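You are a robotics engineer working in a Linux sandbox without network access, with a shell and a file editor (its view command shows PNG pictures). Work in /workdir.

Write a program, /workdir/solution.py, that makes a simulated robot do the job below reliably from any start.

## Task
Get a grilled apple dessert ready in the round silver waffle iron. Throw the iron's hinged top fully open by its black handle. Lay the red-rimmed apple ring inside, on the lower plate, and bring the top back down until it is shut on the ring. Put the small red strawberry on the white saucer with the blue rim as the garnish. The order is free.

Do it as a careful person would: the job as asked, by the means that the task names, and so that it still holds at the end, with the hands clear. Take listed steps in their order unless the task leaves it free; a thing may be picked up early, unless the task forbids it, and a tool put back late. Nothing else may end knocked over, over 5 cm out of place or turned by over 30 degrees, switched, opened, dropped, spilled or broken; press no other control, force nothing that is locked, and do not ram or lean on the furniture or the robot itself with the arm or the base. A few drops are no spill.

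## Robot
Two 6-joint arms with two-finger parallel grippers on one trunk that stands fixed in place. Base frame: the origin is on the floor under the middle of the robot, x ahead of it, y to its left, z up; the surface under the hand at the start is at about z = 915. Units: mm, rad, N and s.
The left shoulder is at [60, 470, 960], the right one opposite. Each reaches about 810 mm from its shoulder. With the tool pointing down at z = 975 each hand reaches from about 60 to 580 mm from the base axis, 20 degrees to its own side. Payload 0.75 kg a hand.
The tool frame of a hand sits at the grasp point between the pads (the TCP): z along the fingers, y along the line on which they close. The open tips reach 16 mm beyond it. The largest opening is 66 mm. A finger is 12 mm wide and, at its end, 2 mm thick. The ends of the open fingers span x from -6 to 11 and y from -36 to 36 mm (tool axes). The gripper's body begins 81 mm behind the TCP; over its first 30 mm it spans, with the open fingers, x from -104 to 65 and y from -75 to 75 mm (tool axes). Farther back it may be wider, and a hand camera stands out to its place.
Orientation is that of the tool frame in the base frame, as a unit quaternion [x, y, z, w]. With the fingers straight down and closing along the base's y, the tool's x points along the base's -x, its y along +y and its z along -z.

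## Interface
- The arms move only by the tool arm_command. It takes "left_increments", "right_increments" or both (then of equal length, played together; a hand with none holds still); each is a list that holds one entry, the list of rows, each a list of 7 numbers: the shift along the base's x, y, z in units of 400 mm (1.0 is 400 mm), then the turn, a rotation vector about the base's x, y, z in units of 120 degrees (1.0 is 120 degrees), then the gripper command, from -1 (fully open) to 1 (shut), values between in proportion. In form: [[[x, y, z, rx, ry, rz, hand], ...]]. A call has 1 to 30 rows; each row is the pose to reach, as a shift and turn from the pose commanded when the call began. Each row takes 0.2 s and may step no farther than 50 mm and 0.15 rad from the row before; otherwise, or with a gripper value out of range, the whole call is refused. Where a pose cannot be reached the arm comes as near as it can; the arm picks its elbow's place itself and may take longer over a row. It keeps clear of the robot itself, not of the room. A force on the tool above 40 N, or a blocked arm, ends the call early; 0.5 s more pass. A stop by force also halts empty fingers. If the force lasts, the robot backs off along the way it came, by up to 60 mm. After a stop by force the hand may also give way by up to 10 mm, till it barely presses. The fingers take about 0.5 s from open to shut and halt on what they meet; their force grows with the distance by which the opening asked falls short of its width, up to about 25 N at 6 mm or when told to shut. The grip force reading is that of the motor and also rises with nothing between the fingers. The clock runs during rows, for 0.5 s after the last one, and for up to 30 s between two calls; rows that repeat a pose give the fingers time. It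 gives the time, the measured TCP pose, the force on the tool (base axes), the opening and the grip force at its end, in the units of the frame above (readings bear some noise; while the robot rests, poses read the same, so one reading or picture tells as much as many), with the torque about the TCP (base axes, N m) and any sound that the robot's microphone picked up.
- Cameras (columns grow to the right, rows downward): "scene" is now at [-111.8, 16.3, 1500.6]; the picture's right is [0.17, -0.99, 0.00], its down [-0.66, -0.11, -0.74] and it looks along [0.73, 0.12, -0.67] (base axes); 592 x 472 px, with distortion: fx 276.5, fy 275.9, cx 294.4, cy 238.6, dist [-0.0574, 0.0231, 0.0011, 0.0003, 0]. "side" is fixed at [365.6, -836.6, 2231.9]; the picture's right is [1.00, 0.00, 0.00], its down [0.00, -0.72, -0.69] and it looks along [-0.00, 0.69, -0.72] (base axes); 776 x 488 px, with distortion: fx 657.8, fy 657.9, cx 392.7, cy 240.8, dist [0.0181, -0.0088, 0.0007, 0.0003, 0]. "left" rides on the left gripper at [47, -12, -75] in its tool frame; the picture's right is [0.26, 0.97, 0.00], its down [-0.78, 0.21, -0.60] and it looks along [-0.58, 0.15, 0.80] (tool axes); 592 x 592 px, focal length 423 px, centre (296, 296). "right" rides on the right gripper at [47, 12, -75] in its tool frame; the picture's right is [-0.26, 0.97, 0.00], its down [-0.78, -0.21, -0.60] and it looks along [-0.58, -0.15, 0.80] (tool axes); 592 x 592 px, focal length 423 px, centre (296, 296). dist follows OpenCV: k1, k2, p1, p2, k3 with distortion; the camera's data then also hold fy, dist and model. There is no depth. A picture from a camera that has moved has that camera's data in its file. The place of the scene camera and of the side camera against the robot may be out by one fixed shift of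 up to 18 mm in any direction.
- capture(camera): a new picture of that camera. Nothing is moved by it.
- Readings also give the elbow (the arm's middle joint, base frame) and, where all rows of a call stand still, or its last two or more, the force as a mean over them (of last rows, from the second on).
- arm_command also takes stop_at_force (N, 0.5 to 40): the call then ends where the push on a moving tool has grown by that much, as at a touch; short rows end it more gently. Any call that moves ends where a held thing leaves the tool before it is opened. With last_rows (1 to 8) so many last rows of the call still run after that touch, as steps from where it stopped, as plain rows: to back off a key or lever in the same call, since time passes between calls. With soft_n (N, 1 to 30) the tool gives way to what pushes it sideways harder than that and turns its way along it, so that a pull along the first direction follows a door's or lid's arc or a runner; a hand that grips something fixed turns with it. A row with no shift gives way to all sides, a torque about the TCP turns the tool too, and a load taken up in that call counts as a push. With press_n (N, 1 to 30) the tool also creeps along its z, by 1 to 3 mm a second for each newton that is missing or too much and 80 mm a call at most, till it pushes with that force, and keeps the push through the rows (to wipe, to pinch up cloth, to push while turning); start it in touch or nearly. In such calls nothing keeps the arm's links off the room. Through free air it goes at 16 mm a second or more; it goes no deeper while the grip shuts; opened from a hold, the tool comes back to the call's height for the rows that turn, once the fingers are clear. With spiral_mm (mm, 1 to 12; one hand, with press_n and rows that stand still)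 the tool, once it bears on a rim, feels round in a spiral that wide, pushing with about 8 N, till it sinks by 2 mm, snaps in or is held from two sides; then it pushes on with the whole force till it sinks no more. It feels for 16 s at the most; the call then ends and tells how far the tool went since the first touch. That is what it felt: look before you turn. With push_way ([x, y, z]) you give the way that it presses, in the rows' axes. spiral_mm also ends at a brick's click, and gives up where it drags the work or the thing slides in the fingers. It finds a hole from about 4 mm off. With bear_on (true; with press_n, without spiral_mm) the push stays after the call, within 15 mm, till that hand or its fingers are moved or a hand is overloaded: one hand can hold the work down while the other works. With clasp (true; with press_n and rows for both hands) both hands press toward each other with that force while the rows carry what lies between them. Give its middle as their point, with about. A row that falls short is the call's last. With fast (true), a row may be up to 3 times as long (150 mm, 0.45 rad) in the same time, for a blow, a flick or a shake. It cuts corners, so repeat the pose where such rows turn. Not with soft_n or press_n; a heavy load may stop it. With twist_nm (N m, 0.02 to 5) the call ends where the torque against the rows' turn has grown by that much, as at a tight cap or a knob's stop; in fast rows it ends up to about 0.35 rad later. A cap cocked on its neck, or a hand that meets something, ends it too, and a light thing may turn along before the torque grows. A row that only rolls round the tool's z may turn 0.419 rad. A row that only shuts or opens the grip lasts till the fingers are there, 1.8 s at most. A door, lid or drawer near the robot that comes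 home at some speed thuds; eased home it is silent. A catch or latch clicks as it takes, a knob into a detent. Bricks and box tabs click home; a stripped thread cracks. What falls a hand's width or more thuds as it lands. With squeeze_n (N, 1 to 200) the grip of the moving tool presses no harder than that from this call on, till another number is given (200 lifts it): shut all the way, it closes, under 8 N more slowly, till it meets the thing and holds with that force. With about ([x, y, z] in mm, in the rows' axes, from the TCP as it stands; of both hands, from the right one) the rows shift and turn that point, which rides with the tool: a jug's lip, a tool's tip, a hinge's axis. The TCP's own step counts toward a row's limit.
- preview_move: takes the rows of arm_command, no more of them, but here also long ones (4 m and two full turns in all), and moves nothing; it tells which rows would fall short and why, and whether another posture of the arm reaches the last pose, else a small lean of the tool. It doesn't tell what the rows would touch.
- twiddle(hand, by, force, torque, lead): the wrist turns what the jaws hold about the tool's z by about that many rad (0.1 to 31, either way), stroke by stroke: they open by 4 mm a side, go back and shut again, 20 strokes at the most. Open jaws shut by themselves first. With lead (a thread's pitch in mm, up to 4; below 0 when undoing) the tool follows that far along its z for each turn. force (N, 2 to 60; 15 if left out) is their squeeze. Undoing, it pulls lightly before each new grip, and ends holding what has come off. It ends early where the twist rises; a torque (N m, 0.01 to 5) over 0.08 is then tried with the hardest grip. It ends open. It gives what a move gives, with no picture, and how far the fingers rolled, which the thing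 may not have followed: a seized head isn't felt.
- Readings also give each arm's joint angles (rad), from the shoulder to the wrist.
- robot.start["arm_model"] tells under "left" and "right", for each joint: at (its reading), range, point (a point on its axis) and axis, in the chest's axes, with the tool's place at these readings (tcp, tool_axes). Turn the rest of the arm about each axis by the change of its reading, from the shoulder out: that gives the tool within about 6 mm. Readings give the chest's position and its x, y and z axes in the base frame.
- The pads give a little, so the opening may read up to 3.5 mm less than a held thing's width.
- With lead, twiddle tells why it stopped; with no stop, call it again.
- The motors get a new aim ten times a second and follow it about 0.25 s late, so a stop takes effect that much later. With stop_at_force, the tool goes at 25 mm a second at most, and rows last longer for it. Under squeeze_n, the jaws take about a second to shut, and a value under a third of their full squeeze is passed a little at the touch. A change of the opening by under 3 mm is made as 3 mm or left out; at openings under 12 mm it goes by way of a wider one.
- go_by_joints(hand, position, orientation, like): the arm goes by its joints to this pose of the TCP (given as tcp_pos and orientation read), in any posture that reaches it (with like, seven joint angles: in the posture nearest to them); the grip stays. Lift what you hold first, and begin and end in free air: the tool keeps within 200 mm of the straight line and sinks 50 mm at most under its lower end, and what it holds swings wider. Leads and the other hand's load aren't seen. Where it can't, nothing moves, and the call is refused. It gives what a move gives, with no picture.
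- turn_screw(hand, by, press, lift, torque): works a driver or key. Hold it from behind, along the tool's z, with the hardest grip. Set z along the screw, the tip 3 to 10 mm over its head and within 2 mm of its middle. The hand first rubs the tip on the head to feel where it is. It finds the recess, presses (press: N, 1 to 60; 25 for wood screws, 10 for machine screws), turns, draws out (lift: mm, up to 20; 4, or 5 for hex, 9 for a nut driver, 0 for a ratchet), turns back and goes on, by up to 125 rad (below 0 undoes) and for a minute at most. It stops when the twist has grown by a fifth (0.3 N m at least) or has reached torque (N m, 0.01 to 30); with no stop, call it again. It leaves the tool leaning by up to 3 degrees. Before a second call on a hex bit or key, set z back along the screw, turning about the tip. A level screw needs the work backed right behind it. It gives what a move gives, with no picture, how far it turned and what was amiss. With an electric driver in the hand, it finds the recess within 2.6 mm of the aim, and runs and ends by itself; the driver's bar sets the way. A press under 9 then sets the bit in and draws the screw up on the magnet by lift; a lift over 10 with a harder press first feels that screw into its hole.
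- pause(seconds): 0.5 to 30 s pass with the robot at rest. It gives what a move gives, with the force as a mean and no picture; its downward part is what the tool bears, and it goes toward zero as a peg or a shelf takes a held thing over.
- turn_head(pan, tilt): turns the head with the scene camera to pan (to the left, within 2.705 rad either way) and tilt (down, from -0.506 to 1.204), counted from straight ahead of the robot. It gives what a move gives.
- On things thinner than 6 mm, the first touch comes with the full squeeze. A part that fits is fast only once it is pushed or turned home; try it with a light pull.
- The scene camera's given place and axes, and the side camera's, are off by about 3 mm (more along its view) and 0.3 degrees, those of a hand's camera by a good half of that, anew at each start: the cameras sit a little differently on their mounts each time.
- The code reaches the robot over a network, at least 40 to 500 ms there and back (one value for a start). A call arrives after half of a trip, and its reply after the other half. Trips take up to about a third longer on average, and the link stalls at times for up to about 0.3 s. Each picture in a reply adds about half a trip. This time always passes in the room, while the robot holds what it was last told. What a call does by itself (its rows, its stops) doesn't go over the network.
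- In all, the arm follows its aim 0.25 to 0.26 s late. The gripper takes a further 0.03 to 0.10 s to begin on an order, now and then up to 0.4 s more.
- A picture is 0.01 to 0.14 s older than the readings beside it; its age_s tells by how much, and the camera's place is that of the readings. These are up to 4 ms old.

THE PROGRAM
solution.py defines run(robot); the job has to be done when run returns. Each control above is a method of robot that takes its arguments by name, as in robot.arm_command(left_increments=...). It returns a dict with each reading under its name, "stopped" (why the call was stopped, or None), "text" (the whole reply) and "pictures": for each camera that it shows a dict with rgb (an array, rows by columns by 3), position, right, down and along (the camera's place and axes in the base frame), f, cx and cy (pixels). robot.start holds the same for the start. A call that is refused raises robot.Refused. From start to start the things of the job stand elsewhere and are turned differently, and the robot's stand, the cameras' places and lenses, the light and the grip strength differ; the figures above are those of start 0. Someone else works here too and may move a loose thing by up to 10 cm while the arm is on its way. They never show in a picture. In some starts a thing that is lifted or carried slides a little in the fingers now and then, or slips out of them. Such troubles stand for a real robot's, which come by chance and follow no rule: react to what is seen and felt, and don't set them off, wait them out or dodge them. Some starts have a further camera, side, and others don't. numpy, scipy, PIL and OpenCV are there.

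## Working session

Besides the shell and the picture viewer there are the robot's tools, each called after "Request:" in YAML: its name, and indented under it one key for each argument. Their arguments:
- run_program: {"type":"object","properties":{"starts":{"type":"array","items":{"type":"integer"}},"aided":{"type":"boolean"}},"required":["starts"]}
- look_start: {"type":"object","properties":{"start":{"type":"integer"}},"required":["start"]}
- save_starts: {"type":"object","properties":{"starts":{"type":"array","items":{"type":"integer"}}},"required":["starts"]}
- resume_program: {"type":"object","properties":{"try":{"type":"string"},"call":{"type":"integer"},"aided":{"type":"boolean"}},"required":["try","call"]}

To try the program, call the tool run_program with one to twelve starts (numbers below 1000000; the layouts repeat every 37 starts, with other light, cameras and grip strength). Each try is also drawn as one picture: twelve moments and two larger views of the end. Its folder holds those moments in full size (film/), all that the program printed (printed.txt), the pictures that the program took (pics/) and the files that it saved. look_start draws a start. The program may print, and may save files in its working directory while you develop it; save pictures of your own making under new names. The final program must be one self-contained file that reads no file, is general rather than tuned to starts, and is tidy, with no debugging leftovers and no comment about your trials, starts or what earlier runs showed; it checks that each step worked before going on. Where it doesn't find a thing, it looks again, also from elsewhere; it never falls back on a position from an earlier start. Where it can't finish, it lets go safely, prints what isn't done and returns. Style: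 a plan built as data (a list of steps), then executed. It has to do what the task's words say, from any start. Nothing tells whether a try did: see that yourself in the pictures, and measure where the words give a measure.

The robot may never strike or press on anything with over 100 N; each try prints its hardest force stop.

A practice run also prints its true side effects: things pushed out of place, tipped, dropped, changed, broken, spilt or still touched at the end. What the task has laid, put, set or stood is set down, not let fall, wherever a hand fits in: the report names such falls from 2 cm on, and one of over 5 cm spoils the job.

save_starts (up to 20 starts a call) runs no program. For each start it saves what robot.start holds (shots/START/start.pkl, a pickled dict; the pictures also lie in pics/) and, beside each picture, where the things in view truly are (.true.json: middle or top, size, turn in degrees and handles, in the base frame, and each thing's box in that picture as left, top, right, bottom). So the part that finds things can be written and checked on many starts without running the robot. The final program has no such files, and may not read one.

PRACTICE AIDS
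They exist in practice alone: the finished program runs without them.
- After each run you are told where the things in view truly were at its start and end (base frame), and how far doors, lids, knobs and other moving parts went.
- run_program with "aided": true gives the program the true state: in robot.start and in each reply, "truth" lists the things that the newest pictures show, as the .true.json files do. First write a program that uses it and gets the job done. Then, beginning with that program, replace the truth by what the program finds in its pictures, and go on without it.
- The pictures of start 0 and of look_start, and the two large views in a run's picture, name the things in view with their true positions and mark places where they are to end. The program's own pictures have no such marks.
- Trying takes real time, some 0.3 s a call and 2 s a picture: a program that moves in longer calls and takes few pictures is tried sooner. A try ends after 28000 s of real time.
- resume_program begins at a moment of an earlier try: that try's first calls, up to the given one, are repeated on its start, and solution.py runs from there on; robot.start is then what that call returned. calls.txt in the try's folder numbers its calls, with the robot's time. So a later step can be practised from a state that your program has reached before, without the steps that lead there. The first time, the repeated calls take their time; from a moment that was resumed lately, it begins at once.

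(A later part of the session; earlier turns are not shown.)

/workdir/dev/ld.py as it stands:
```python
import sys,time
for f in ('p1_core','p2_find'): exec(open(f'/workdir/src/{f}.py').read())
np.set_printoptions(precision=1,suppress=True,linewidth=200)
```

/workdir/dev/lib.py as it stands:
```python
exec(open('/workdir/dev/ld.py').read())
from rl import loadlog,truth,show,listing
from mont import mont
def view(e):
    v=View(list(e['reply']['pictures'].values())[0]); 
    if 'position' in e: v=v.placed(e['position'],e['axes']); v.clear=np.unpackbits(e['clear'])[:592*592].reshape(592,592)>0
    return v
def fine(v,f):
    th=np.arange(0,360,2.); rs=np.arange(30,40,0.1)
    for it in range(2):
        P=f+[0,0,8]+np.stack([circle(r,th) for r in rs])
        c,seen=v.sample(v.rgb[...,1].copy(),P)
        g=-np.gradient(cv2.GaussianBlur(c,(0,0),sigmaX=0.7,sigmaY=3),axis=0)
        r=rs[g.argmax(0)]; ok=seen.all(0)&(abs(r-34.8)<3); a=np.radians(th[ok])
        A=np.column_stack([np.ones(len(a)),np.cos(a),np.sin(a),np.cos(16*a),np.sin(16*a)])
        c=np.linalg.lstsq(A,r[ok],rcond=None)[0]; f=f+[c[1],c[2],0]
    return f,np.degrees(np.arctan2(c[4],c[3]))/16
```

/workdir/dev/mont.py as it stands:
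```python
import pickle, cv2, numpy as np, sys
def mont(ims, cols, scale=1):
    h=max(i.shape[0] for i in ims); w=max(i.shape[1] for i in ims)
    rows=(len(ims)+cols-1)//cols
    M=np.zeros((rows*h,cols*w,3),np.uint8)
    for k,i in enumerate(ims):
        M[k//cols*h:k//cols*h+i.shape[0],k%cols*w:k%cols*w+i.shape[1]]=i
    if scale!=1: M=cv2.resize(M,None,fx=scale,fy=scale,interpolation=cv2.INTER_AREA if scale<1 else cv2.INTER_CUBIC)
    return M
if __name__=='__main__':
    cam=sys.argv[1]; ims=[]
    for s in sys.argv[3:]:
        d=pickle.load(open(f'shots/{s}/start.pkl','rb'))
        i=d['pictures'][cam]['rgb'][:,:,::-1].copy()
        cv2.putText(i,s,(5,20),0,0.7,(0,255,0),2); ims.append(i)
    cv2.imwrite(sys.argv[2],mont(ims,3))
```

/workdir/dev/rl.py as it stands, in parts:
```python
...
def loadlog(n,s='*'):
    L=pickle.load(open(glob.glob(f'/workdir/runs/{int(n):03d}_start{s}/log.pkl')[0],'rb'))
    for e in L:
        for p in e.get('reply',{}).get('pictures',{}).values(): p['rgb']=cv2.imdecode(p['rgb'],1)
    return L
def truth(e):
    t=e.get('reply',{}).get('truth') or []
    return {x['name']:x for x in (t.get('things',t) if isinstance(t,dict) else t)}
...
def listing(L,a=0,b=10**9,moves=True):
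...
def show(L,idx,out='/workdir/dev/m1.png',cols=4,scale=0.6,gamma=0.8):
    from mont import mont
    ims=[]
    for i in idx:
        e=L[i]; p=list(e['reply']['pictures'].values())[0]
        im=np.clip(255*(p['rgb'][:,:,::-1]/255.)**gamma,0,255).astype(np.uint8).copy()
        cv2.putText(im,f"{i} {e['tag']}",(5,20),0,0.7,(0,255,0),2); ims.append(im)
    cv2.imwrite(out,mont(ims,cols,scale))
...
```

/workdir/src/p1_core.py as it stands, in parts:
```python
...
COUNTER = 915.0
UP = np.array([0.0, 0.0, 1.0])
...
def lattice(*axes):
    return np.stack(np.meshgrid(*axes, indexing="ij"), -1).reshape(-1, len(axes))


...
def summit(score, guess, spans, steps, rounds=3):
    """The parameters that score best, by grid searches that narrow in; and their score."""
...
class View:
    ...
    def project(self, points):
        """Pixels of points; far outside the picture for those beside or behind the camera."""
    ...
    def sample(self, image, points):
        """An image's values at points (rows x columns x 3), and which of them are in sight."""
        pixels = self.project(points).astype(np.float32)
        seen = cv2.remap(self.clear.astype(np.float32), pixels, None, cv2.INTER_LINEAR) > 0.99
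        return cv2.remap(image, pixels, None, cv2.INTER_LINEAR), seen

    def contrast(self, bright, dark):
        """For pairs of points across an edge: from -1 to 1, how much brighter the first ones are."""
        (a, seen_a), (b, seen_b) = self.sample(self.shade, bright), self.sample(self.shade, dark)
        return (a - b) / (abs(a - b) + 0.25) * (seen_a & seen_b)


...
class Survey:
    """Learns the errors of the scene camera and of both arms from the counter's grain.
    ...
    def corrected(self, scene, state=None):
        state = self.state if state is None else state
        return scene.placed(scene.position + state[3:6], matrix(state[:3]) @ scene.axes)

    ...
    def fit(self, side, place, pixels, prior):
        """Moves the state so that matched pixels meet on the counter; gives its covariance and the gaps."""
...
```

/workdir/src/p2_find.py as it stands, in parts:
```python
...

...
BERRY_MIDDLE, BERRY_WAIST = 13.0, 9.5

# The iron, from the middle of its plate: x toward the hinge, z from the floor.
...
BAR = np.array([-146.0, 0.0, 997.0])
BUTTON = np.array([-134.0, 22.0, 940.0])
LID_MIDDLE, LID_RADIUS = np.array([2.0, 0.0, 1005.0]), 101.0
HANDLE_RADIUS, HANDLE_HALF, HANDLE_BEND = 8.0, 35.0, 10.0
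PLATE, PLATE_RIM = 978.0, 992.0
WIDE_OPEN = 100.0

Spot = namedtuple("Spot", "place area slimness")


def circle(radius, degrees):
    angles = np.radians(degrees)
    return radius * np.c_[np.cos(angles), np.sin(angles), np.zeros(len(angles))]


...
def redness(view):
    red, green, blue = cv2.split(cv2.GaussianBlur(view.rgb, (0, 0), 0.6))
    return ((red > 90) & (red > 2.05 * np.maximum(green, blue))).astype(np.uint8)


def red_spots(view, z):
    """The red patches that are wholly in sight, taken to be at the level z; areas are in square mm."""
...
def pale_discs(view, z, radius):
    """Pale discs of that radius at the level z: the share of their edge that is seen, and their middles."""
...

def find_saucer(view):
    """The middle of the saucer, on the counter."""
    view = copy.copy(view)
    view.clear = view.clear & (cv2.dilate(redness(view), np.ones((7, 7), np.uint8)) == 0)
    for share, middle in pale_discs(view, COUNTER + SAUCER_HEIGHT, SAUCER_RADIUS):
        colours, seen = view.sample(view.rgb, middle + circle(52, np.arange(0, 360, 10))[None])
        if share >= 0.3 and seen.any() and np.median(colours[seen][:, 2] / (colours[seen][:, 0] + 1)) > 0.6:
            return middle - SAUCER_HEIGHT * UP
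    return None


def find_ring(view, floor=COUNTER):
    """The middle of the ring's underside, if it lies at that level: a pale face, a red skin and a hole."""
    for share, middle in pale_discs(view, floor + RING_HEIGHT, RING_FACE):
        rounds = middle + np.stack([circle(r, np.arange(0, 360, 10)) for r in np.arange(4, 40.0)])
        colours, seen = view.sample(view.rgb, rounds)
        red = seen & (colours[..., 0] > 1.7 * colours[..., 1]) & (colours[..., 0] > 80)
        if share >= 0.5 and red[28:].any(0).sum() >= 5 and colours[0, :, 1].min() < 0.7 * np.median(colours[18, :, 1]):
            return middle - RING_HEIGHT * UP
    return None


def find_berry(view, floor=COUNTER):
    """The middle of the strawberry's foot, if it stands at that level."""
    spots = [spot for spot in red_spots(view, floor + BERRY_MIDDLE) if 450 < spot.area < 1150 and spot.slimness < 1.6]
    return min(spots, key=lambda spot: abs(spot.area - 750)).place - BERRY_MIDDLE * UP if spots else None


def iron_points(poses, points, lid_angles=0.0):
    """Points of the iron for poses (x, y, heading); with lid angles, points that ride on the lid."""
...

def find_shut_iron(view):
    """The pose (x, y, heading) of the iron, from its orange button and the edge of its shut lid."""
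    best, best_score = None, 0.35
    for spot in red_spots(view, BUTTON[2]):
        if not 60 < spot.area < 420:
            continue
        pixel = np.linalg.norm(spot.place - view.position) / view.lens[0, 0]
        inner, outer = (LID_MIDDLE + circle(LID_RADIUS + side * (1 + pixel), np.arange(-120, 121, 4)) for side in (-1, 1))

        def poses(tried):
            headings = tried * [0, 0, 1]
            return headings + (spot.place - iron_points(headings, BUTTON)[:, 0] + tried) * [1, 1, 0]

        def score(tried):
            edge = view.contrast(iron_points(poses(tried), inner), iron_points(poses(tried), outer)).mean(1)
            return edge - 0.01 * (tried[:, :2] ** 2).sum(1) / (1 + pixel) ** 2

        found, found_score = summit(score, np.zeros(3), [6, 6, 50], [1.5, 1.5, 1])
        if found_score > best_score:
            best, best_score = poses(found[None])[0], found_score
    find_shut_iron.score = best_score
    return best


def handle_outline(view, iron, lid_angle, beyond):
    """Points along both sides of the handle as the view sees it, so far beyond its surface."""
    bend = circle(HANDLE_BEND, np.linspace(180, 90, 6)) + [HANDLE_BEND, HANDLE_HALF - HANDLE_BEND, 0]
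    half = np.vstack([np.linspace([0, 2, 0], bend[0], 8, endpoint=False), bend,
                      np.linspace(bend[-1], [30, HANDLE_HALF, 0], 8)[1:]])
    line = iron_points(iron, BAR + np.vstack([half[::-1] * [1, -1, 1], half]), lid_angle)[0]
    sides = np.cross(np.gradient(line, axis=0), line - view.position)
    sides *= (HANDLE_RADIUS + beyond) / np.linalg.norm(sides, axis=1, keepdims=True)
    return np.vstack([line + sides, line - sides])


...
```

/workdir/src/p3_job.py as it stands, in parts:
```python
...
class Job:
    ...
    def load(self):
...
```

```bash
cd /workdir/dev; python3 - <<'E'
import json,glob,numpy as np
for s in range(37):
    T={}
    for f in glob.glob(f'/workdir/shots/{s}/pics/*.true.json'):
        for t in json.load(open(f))['things']: T[t['name']]=t
    c=lambda n:np.array(T[n]['centre'][:2])
    r,b,sa,i=map(c,('apple ring','hulled strawberry','china saucer','waffle iron'))
    d=lambda a,b:int(np.hypot(*(a-b)))
    o={k:v['centre'][:2] for k,v in T.items() if not any(w in k for w in('waffle','apple','straw','saucer','drawer','button'))}
    near=min((d(r,np.array(v)),k) for k,v in o.items())
    print(s,'I',i.astype(int),int(T['waffle iron']['yaw']),'R',r.astype(int),d(r,np.array([60,470])),'B',b.astype(int),'S',sa.astype(int),'RS',d(r,sa),'RI',d(r,i),'BS',d(b,sa),'BI',d(b,i),'SI',d(sa,i),near)
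E
```

```text
0 I [553 510] -90 R [453 296] 429 B [341 114] S [342 -52] RS 365 RI 236 BS 166 BI 449 SI 600 (553, 'corn cup')
1 I [553 310] -90 R [322 144] 418 B [396 -15] S [ 343 -324] RS 468 RI 284 BS 313 BI 360 SI 667 (642, 'corn cup')
2 I [553 310] -90 R [465   7] 615 B [332 -34] S [ 460 -204] RS 211 RI 315 BS 212 BI 408 SI 522 (464, 'corn cup')
3 I [553 610] -90 R [474 285] 453 B [283 144] S [460  86] RS 199 RI 334 BS 186 BI 538 SI 532 (672, 'milk frother')
4 I [603 360] -90 R [391 211] 420 B [421 -53] S [ 477 -266] RS 484 RI 259 BS 220 BI 451 SI 638 (650, 'corn cup')
5 I [553 210] -90 R [416 -12] 599 B [ 435 -158] S [ 357 -331] RS 324 RI 260 BS 189 BI 386 SI 575 (555, 'corn cup')
6 I [553 260] -90 R [420  45] 556 B [ 502 -151] S [ 326 -213] RS 274 RI 252 BS 186 BI 414 SI 524 (561, 'corn cup')
7 I [603 360] -90 R [491  69] 588 B [356  90] S [ 418 -288] RS 364 RI 311 BS 383 BI 365 SI 673 (482, 'corn cup')
8 I [553 310] -90 R [464 117] 536 B [ 324 -212] S [ 498 -144] RS 263 RI 212 BS 186 BI 570 SI 457 (571, 'corn cup')
9 I [553 260] -90 R [447  89] 543 B [492 -48] S [ 437 -241] RS 330 RI 201 BS 200 BI 313 SI 514 (596, 'corn cup')
10 I [553 260] -90 R [ 439 -109] 692 B [ 321 -184] S [ 388 -381] RS 276 RI 386 BS 208 BI 500 SI 661 (409, 'corn cup')
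11 I [553 310] -90 R [349 128] 447 B [ 367 -130] S [ 469 -273] RS 418 RI 273 BS 175 BI 477 SI 589 (616, 'corn cup')
12 I [553 310] -90 R [482  20] 616 B [355 -74] S [ 396 -303] RS 334 RI 298 BS 232 BI 432 SI 632 (472, 'corn cup')
13 I [553 310] -90 R [308 -35] 562 B [424 -24] S [ 425 -287] RS 277 RI 423 BS 263 BI 358 SI 610 (492, 'corn cup')
14 I [553 310] -90 R [364  11] 550 B [488 -29] S [ 362 -186] RS 197 RI 353 BS 201 BI 345 SI 531 (504, 'corn cup')
15 I [553 210] -90 R [308 -96] 617 B [ 392 -152] S [ 461 -359] RS 304 RI 391 BS 218 BI 396 SI 576 (525, 'corn cup')
16 I [553 360] -90 R [313 222] 354 B [306  50] S [ 404 -297] RS 526 RI 276 BS 360 BI 396 SI 673 (671, 'corn cup')
17 I [553 410] -90 R [366 190] 414 B [447  42] S [ 385 -170] RS 360 RI 288 BS 220 BI 382 SI 603 (575, 'corn cup')
18 I [603 360] -90 R [410 175] 457 B [382 -28] S [ 527 -152] RS 347 RI 267 BS 190 BI 446 SI 517 (609, 'corn cup')
19 I [553 260] -90 R [ 453 -134] 720 B [387 -48] S [ 363 -311] RS 198 RI 406 BS 264 BI 349 SI 601 (381, 'corn cup')
20 I [553 410] -90 R [320 187] 384 B [460  64] S [436 -74] RS 285 RI 322 BS 140 BI 358 SI 497 (591, 'corn cup')
21 I [603 460] -90 R [376 194] 419 B [389  57] S [537 -83] RS 320 RI 349 BS 203 BI 456 SI 546 (550, 'corn cup')
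22 I [553 210] -90 R [411  49] 548 B [ 337 -156] S [ 409 -367] RS 416 RI 214 BS 222 BI 424 SI 594 (615, 'corn cup')
23 I [553 310] -90 R [416  77] 530 B [465 -90] S [ 353 -288] RS 370 RI 270 BS 227 BI 409 SI 630 (545, 'corn cup')
24 I [553 310] -90 R [503  95] 580 B [416  33] S [ 476 -145] RS 241 RI 220 BS 187 BI 309 SI 461 (542, 'corn cup')
25 I [553 410] -90 R [441 126] 513 B [317 145] S [ 434 -151] RS 277 RI 305 BS 318 BI 354 SI 573 (489, 'corn cup')
26 I [603 360] -90 R [366 143] 447 B [523  24] S [ 470 -163] RS 323 RI 321 BS 194 BI 345 SI 539 (598, 'corn cup')
27 I [553 310] -90 R [302  39] 494 B [ 396 -107] S [ 405 -301] RS 355 RI 369 BS 194 BI 445 SI 628 (558, 'corn cup')
28 I [553 310] -90 R [367  75] 500 B [474 -94] S [ 389 -277] RS 352 RI 299 BS 201 BI 411 SI 609 (560, 'corn cup')
29 I [553 310] -90 R [341 184] 400 B [472 -87] S [ 377 -352] RS 537 RI 246 BS 281 BI 405 SI 684 (671, 'corn cup')
30 I [553 210] -90 R [356 -52] 600 B [ 450 -185] S [ 456 -311] RS 277 RI 327 BS 126 BI 408 SI 529 (540, 'corn cup')
31 I [603 360] -90 R [535 149] 573 B [351 -25] S [ 420 -204] RS 371 RI 221 BS 191 BI 460 SI 592 (549, 'corn cup')
32 I [553 260] -90 R [358 138] 446 B [ 504 -136] S [ 329 -252] RS 391 RI 230 BS 209 BI 399 SI 558 (669, 'corn cup')
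33 I [553 310] -90 R [311  40] 497 B [485 -64] S [ 428 -249] RS 311 RI 362 BS 193 BI 380 SI 572 (554, 'corn cup')
34 I [553 310] -90 R [425  33] 569 B [351  -9] S [ 380 -332] RS 367 RI 305 BS 324 BI 377 SI 664 (500, 'corn cup')
35 I [603 360] -90 R [558 152] 590 B [359  74] S [484 -53] RS 217 RI 212 BS 178 BI 375 SI 429 (548, 'corn cup')
36 I [553 310] -90 R [339  32] 519 B [ 475 -130] S [ 441 -272] RS 320 RI 350 BS 146 BI 446 SI 592 (534, 'corn cup')
```

```bash
cd /workdir/dev; python3 - <<'E'
exec(open("lib.py").read())
L=loadlog(7,0); listing(L,48,96)
E
ls -la --time-style=full-iso /workdir/runs/005_start*/log.pkl /workdir/runs/006_start*/log.pkl /workdir/runs/00[4789]*/log.pkl /workdir/runs/01*/log.pkl| cut -c25-
```

```text
48 pic left look True [ 0.3 -0.3 -0.3 -0.   0.1  0. ] lid -0.0 R[453,296,919] B[350,-58,939] S[343,-52,927]
49 # berry [352.2 -53.3 922. ]
50 l  [ 320.   14. 1085.] err [0.4 0.6 1.5] F [ -0.   1. -10.] w 65.9 
51 l  [ 220.  540. 1180.] err [0.6 1.1 3.2] F [ -6.  -5. -14.] w 65.9 
52 pic scene  lid -0.0 I[553,510,957] R[453,296,919] B[350,-58,939] S[343,-52,927]
53 # iron [548.8 512.4  -1. ]
54 l  [ 303.  477. 1185.] err [-4.7  1.6  0.9] F [-10.   1. -12.] w 65.9 
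55 pic left look True [-0.4 -0.5  0.5 -0.1 -0.1  0. ] lid -0.0 I[553,510,957] R[453,296,919] B[350,-58,939] S[343,-52,927]
56 # iron [550.  514.6  -0.2] 0.62
57 l  [ 346.  528. 1042.] err [ 1.6 -1.3  8.2] F [8. 5. 6.] w 65.9 
58 pic left look True [ 0.3 -0.4 -0.7 -0.1  0.1  0.2] lid -0.0 I[553,510,957] R[453,296,919] B[350,-58,939] S[343,-52,927]
59 l w 35.9 0.0 
60 l  [ 381.  520. 1015.] err [-0.8 -2.   1. ] F [-1.  2.  8.] w 35.9 
61 l  [ 381.  520. 1015.] err [-0.6  1.2 -2.1] F [-7. -7. -2.] w 35.9 
62 l  [ 381.  520. 1015.] err [-0.6  0.9 -1.2] F [ 5. -1. -6.] w 35.9 
63 l  [ 381.  520. 1015.] err [-0.8  1.1 -1.1] F [10.  3.  1.] w 35.9 
64 l  [ 400.  516. 1000.] err [-1.3  0.8 -2.1] F [-11.  -3.  -2.] w 35.9 
65 l  [ 400.  516. 1000.] err [-0.9  1.1 -2.8] F [-12.  -6.  -4.] w 35.9 
66 l  [ 400.  516. 1000.] err [-1.4  1.2 -2.3] F [  2.  -1. -10.] w 35.9 
67 l  [ 400.  516. 1000.] err [-1.8  0.5 -1.4] F [  1.  -0. -10.] w 35.9 
68 pic left at bar lid -0.0 I[553,510,957] R[453,296,919] B[350,-58,939] S[343,-52,927]
69 l w 17.9 15.2 
70 l L [ 503.  516. 1200.] err [-2.3  1.2 -4. ] F [-19.  -5. -12.] w 17.9 
71 pic left half lid 50.5 I[553,510,957] R[453,296,919] B[350,-58,939] S[343,-52,927]
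72 l w 26.1 0.5 
73 pic left loose lid 49.4 I[553,510,957] R[453,296,919] B[350,-58,939] S[343,-52,927]
74 l  [ 501.  516. 1197.] err [ 1.4  1.5 -6.3] F [16.  4.  4.] w 26.1 
75 l  [ 501.  516. 1197.] err [ 0.9  1.7 -6.3] F [17.  4.  3.] w 26.1 
76 l  [ 501.  516. 1197.] err [-0.1  1.1 -4.5] F [  3.  -2. -12.] w 26.9 
77 l  [ 501.  516. 1197.] err [ 0.1  1.  -4. ] F [  2.   2. -13.] w 26.9 
78 pic left turned lid 49.0 I[553,510,957] R[453,296,919] B[350,-58,939] S[343,-52,927]
79 l w 15.6 15.4 
80 l L [ 703.  515. 1243.] err [ 0.6  2.8 -0.9] F [-19.  -4.  -6.] w 14.0 
81 pic left top lid 96.7 I[552,510,957] R[453,296,919] B[350,-58,939] S[343,-52,927]
82 l w 33.9 0.0 
83 pic left let go lid 96.8 I[552,510,957] R[453,296,919] B[350,-58,939] S[343,-52,927]
84 l  [ 669.  521. 1249.] err [-2.6  2.8  4.2] F [23.  6.  9.] w 33.9 
85 pic left look False [0. 0. 0. 0. 0. 0.] lid 96.8 I[552,510,957] R[453,296,919] B[350,-58,939] S[343,-52,927]
86 # bar [ 697.7  515.6 1243.4] 0.7894861 [ 708.2  514.  1242.3] 97.6
87 l  [ 568.  539. 1267.] err [-0.2  2.8 -1.2] F [17.  4.  8.] w 33.9 
88 l  [ 305.  476. 1185.] err [-1.4  0.9  0.9] F [12.  2. 10.] w 33.9 
89 l w 65.9 0.0 
90 pic left look True [-0.3  0.  -0.1  0.1 -0.  -0.1] lid 96.8 I[552,510,957] R[453,296,919] B[350,-58,939] S[343,-52,927]
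91 l  [ 220.  540. 1180.] err [ 0.  -1.4  1.5] F [10.  2. 11.] w 65.9 
92 pic scene  lid 96.8 I[552,510,957] R[453,296,919] B[350,-58,939] S[343,-52,927]
93 # load 14 -1.0 [451.6 299.7 915. ]
94 l  [ 415.  316. 1079.] err [-0.8  2.7 -4. ] F [-14.   7.  -8.] w 65.9 
95 pic left look True [-0.4 -0.5  0.6  0.1  0.  -0. ] lid 96.8 I[552,510,957] R[453,296,919] B[350,-58,939] S[343,-52,927]
96 # pick look [453.  300.2 915. ]
  3354918 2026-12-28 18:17:05.893769329 +0000 /workdir/runs/004_start0/log.pkl
  3906061 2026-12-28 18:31:13.140656486 +0000 /workdir/runs/005_start11/log.pkl
  3157406 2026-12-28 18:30:45.972655493 +0000 /workdir/runs/005_start2/log.pkl
  1381295 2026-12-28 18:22:07.901960468 +0000 /workdir/runs/005_start8/log.pkl
  1554360 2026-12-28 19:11:33.740744957 +0000 /workdir/runs/006_start13/log.pkl
  4344066 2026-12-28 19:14:33.228751517 +0000 /workdir/runs/006_start4/log.pkl
  4344934 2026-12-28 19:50:31.348830395 +0000 /workdir/runs/007_start0/log.pkl
  3673620 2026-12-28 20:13:34.140880935 +0000 /workdir/runs/008_start0/log.pkl
  1967209 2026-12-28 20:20:12.312895487 +0000 /workdir/runs/009_start0/log.pkl
  4511799 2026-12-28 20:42:09.928943645 +0000 /workdir/runs/010_start0/log.pkl
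 13940603 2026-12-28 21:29:04.705046523 +0000 /workdir/runs/011_start0/log.pkl
```

```bash
cd /workdir/dev; python3 - <<'E'
exec(open("lib.py").read())
L=loadlog(7,0); show(L,[55,90,92,85],cols=2,scale=1.0)
E
```

```text
(no output)
```

View /workdir/dev/m1.png

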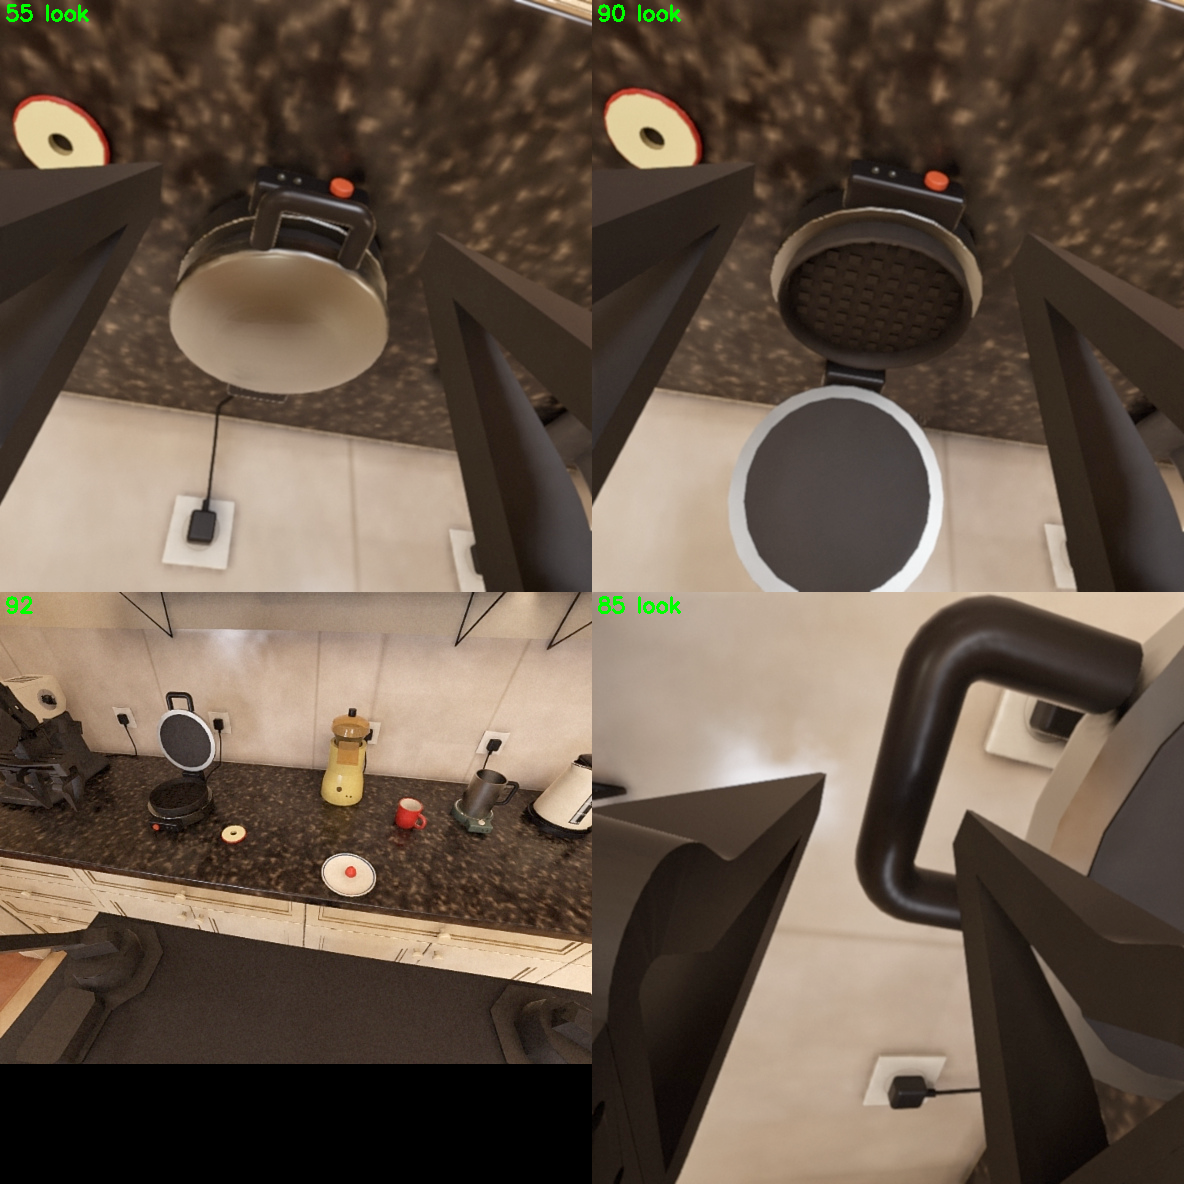

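```bash
cd /workdir/dev; cat > t11.py <<'E'
exec(open("lib.py").read())
L=loadlog(7,0)
v=view(L[90]); st=L[90]['state']; S=Survey(); S.state=st; sc=S.corrected(view(L[92]))
print('ring',find_ring(v),find_ring(sc))
for vv in (v,sc,view(L[55])): print('button',[s.place for s in red_spots(vv,940) if s.area<420])
iron=np.array([552.5,514,0.])
def score(t):
    out=[]
    for cx,cy,z,r in t:
        tot=0
        for vv,w in ((v,0.8),(sc,2)):
            a,b=(iron_points(iron,np.array([cx,cy,z])+circle(r+s*w,np.arange(0,360,5)),96.8) for s in (1,-1))
            tot+=vv.contrast(a,b).mean()
        out.append(tot)
    return np.array(out)
print(summit(score,[0,0,992,88],[6,4,10,4],[2,2,2.5,1]))
g=np.arange(-140,140,0.5); ims=[]
G=lattice(g,g,[0]).reshape(len(g),len(g),3)
for z in (978,992):
    im=v.sample(v.rgb,G*[-1,-1,1]+[*iron[:2],z])[0]; im=(255*(im/255)**0.6)[:,:,::-1].astype(np.uint8).copy()
    for r in (80,90,100): cv2.circle(im,(280,280),r*2,(0,255,0),1)
    ims.append(im)
cv2.imwrite('m1.png',mont(ims,2,1.1))
E
python3 t11.py
```

```text
ring [452.8 300.3 915. ] [451.7 299.8 915. ]
button [array([420.1, 535.6, 940. ])]
button [array([420.4, 536.2, 940. ]), array([410.9, 263.9, 940. ])]
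button [array([421.1, 536.4, 940. ])]
(array([ -2.4,   0.9, 983.7,  88.6]), np.float32(1.3608525))
```

View /workdir/dev/m1.png

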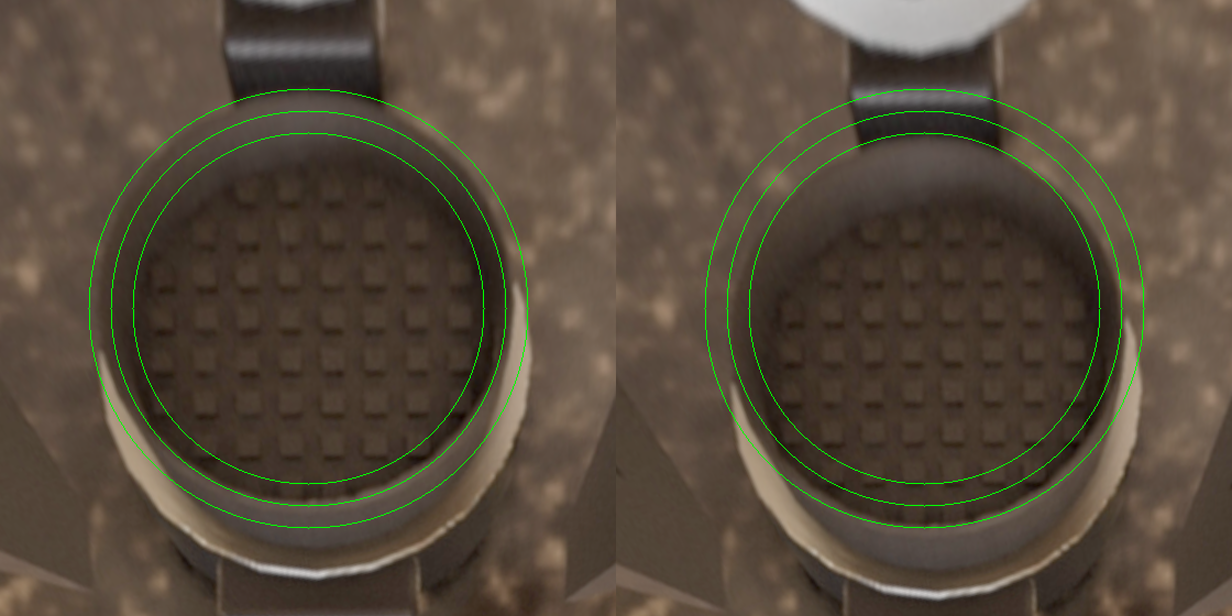

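```bash
cd /workdir/dev; cat > t12.py <<'E'
exec(open("lib.py").read())
L=loadlog(7,0)
idx=[i for i,e in enumerate(L) if e.get('tag')=='look' and 20<i<50]
print(idx, [truth(L[i]).get('china saucer',{}).get('centre') for i in idx],[L[i]['position'] for i in idx])
S=Survey(); S.state=L[idx[-1]]['state']
V=[view(L[i]) for i in idx]+[S.corrected(view(L[52]))]
print([find_saucer(v) for v in V], find_berry(S.corrected(view(L[3]))), [e['text'] for e in L[:50] if e['kind']=='note'])
def score(t):
    out=[]
    for cx,cy,z,r in t:
        out.append(sum(v.contrast(*[(np.array([cx,cy,z])+circle(r+s*w,np.arange(0,360,3)))[None] for s in (-1,1)]).mean() for v,w in zip(V,[.8]*len(idx)+[2])))
    return np.array(out)
b,s=summit(score,[343,-48,938,70],[4,4,6,4],[2,2,3,2]); print(b,s)
ims=[]
for v in V[:-1]:
    im=v.rgb[:,:,::-1].astype(np.uint8).copy(); im[~v.clear]//=2
    for p in v.project(b[:3]+circle(b[3],np.arange(0,360,3))): cv2.circle(im,tuple(int(x) for x in p),1,(0,255,0),-1)
    ims.append(im)
cv2.imwrite('m1.png',mont(ims,3,0.75))
E
python3 t12.py
```

```text
[30, 33, 48] [[342.0, -52.0, 927.0], [342.0, -52.0, 927.0], [343.0, -52.0, 927.0]] [array([ 282.5,   42.4, 1105.5]), array([ 298.1,   17.3, 1050.8]), array([ 299.6,   22.9, 1065.4])]
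[array([352.4, -51.4, 915. ]), None, array([342.6, -49.8, 915. ]), array([343.3, -48.3, 915. ])] [341.3 117.6 915. ] ['garnish left 18 [343.1 117.8 915. ] [344.4 -46.9 915. ]', 'pick look [340.5 119.2 915. ]', 'pick look [340.6 119.3 915. ]', 'saucer [352.7 -51.4 915. ]', 'saucer None', 'berry [352.2 -53.3 922. ]']
[346.1 -49.3 935.3  71.1] 1.8433095
```

View /workdir/dev/m1.png

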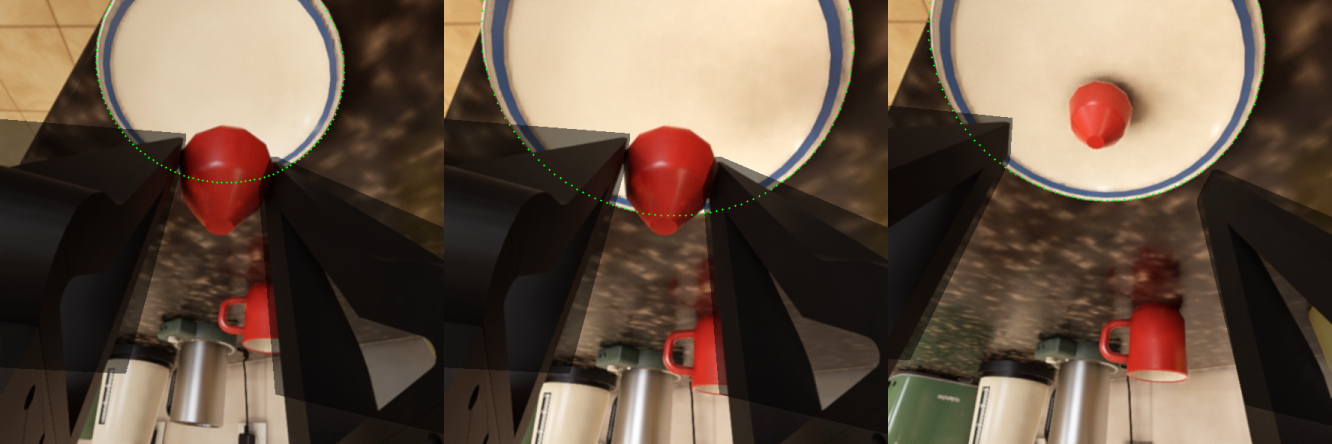

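```bash
cd /workdir/src; python3 - <<'E'
s=open('p2_find.py').read()
s=s.replace('''RING_RADIUS, RING_FACE, RING_HOLE, RING_HEIGHT = 35.0, 34.8, 9.3, 8.0
SAUCER_RADIUS, SAUCER_HEIGHT, SAUCER_WELL = 69.5, 24.0, 9.0
BERRY_MIDDLE, BERRY_WAIST = 13.0, 9.5
''','''RING_FACE, RING_HEIGHT = 34.8, 8.0
SAUCER_RADIUS, SAUCER_HEIGHT, SAUCER_WELL = 70.0, 23.0, 9.0
BERRY_MIDDLE = 13.0
''')
s=s.replace('''BUTTON = np.array([-134.0, 22.0, 940.0])
LID_MIDDLE, LID_RADIUS = np.array([2.0, 0.0, 1005.0]), 101.0
HANDLE_RADIUS, HANDLE_HALF, HANDLE_BEND = 8.0, 35.0, 10.0
PLATE, PLATE_RIM = 978.0, 992.0
WIDE_OPEN = 100.0

Spot = namedtuple("Spot", "place area slimness")
''','''BUTTON = np.array([-132.5, 22.0, 940.0])
HANDLE_RADIUS, HANDLE_HALF, HANDLE_BEND = 8.0, 35.0, 10.0
PLATE = 976.0
WIDE_OPEN = 100.0

# Circles on the lid that show as edges: its bright top when shut, its dark plate when raised.
LidEdge = namedtuple("LidEdge", "middle radius arc bright_side lid_angle leeway")
LID_EDGES = [LidEdge((0.5, 0, 1005), 101.0, 120, -1, 0, 0), LidEdge((-1, 0, 984), 88.5, 176, 1, 72, 32)]

Spot = namedtuple("Spot", "place area slimness")
''')
a=s.index('def find_saucer'); b=s.index('def find_ring')
s=s[:a]+'''def find_saucer(view, expected=None):
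    """The middle of the saucer, on the counter: a white disc of the right size, empty or not."""
    view = copy.copy(view)
    view.clear = view.clear & (cv2.dilate(redness(view), np.ones((7, 7), np.uint8)) == 0)
    guesses = [middle for share, middle in pale_discs(view, COUNTER + SAUCER_HEIGHT, SAUCER_RADIUS) if share >= 0.25]
    for middle in guesses + ([] if expected is None else [expected + SAUCER_HEIGHT * UP]):
        margin = 1.5 + np.linalg.norm(middle - view.position) / view.lens[0, 0]
        face, inner, outer = (circle(SAUCER_RADIUS + beyond, np.arange(0, 360, 4)) for beyond in (-18, -margin, margin))
        middle, score = summit(lambda tried: view.contrast(tried[:, None] + inner, tried[:, None] + outer).mean(1),
                               middle, [12, 12, 0], [1.5, 1.5, 1], rounds=2)
        colours, seen = view.sample(view.rgb, middle + face[None])
        edge_seen = view.sample(view.shade, middle + outer[None])[1].mean()
        find_saucer.score = score, edge_seen
        if score > max(0.15, 0.45 * edge_seen) and np.median(colours[seen][:, 2] / (colours[seen][:, 0] + 1)) > 0.6:
            return middle - SAUCER_HEIGHT * UP
    return None


'''+s[b:]
a=s.index('def find_shut_iron'); b=s.index('def handle_outline')
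s=s[:a]+'''def find_buttons(view):
    return [spot.place for spot in red_spots(view, BUTTON[2]) if 60 < spot.area < 420]


def fit_iron(view, button, edge):
    """How well that edge of the lid shows, and the iron's pose and lid angle for which it does best."""
    pixel = np.linalg.norm(button - view.position) / view.lens[0, 0]
    bright, dark = (edge.middle + circle(edge.radius + side * edge.bright_side * (1 + pixel),
                                         np.linspace(-edge.arc, edge.arc, 60)) for side in (1, -1))

    def poses(tried):
        headings = tried[:, :3] * [0, 0, 1]
        return headings + (button - iron_points(headings, BUTTON)[:, 0] + tried[:, :3]) * [1, 1, 0]

    def score(tried):
        sides = (iron_points(poses(tried), points, tried[:, 3]) for points in (bright, dark))
        return view.contrast(*sides).mean(1) - 0.01 * (tried[:, :2] ** 2).sum(1) / (1 + pixel) ** 2

    best, best_score = summit(score, [0, 0, 0, edge.lid_angle], [3, 3, 45, edge.leeway], [3, 3, 1, 2])
    return best_score, poses(best[None])[0], best[3]


def find_iron(view):
    """The iron's pose (x, y, heading) and its lid's angle, from the orange button and the lid's edge."""
    fits = [fit_iron(view, button, edge) for button in find_buttons(view) for edge in LID_EDGES]
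    find_iron.score = [round(float(fit[0]), 2) for fit in fits]
    score, *found = max(fits, key=lambda fit: fit[0], default=[0])
    return found if score > 0.35 else None


'''+s[b:]
open('p2_find.py','w').write(s)
E
cd ../dev; cat t2.py; cat > t13.py <<'E'
exec(open("lib.py").read())
L=loadlog(7,0)
S=Survey(); S.state=L[90]['state']
for i in (30,33,48): t=time.time(); print(i,find_saucer(view(L[i]),np.array([344,-47,915.])),find_saucer.score,time.time()-t)
for i in (52,55,58,90,92):
    v=view(L[i]) if 'position' in L[i] else S.corrected(view(L[i]))
    t=time.time(); print(i,find_iron(v),find_iron.score,find_buttons(v),time.time()-t)
E
python3 t13.py
```

```text
exec(open('ld.py').read())
from cam import load
for s in range(40):
    d,T=load(s); A={}
    for c in T: A.update(T[c])
    v=View(d['pictures']['scene']); t=time.time()
    o=[]
    for f,n in ((find_ring,'apple ring'),(find_berry,'hulled strawberry'),(find_saucer,'china saucer'),(find_shut_iron,'waffle iron')):
        r=f(v); o.append(None if r is None else (r-[*A[n]['centre'][:2],0])[:2 if n!='waffle iron' else 3])
    print(s,*o,round(find_shut_iron.score,2),[(int(p.area),round(p.slimness,1)) for p in red_spots(v,930)],round(time.time()-t,1))
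30 [343.2 -46.  915. ] (np.float32(0.34072837), np.float64(0.4222222222222222)) 0.07686090469360352
33 [344.  -47.5 915. ] (np.float32(0.25891808), np.float64(0.34444444444444444)) 0.05990481376647949
48 [344.5 -47.3 915. ] (np.float32(0.4813597), np.float64(0.5777777777777777)) 0.06357836723327637
52 [array([548.5, 511.3,  -0.9]), np.float64(0.0)] [0.68, 0.21, 0.18, 0.28] [array([420., 536., 940.]), array([420., 258., 940.])] 0.634901762008667
55 [array([550.6, 514.8,   0. ]), np.float64(0.0)] [0.69, 0.19] [array([421.1, 536.4, 940. ])] 0.2868533134460449
58 None [0.09, 0.03] [array([420. , 535.9, 940. ])] 0.277327299118042
90 [array([553.4, 514. ,   0.3]), np.float64(97.33333333333333)] [0.05, 0.71] [array([420.1, 535.6, 940. ])] 0.291156530380249
92 [array([553.5, 515.2,   0.6]), np.float64(97.33333333333333)] [0.16, 0.82, 0.15, 0.23] [array([420.4, 536.2, 940. ]), array([410.9, 263.9, 940. ])] 0.6762280464172363
```

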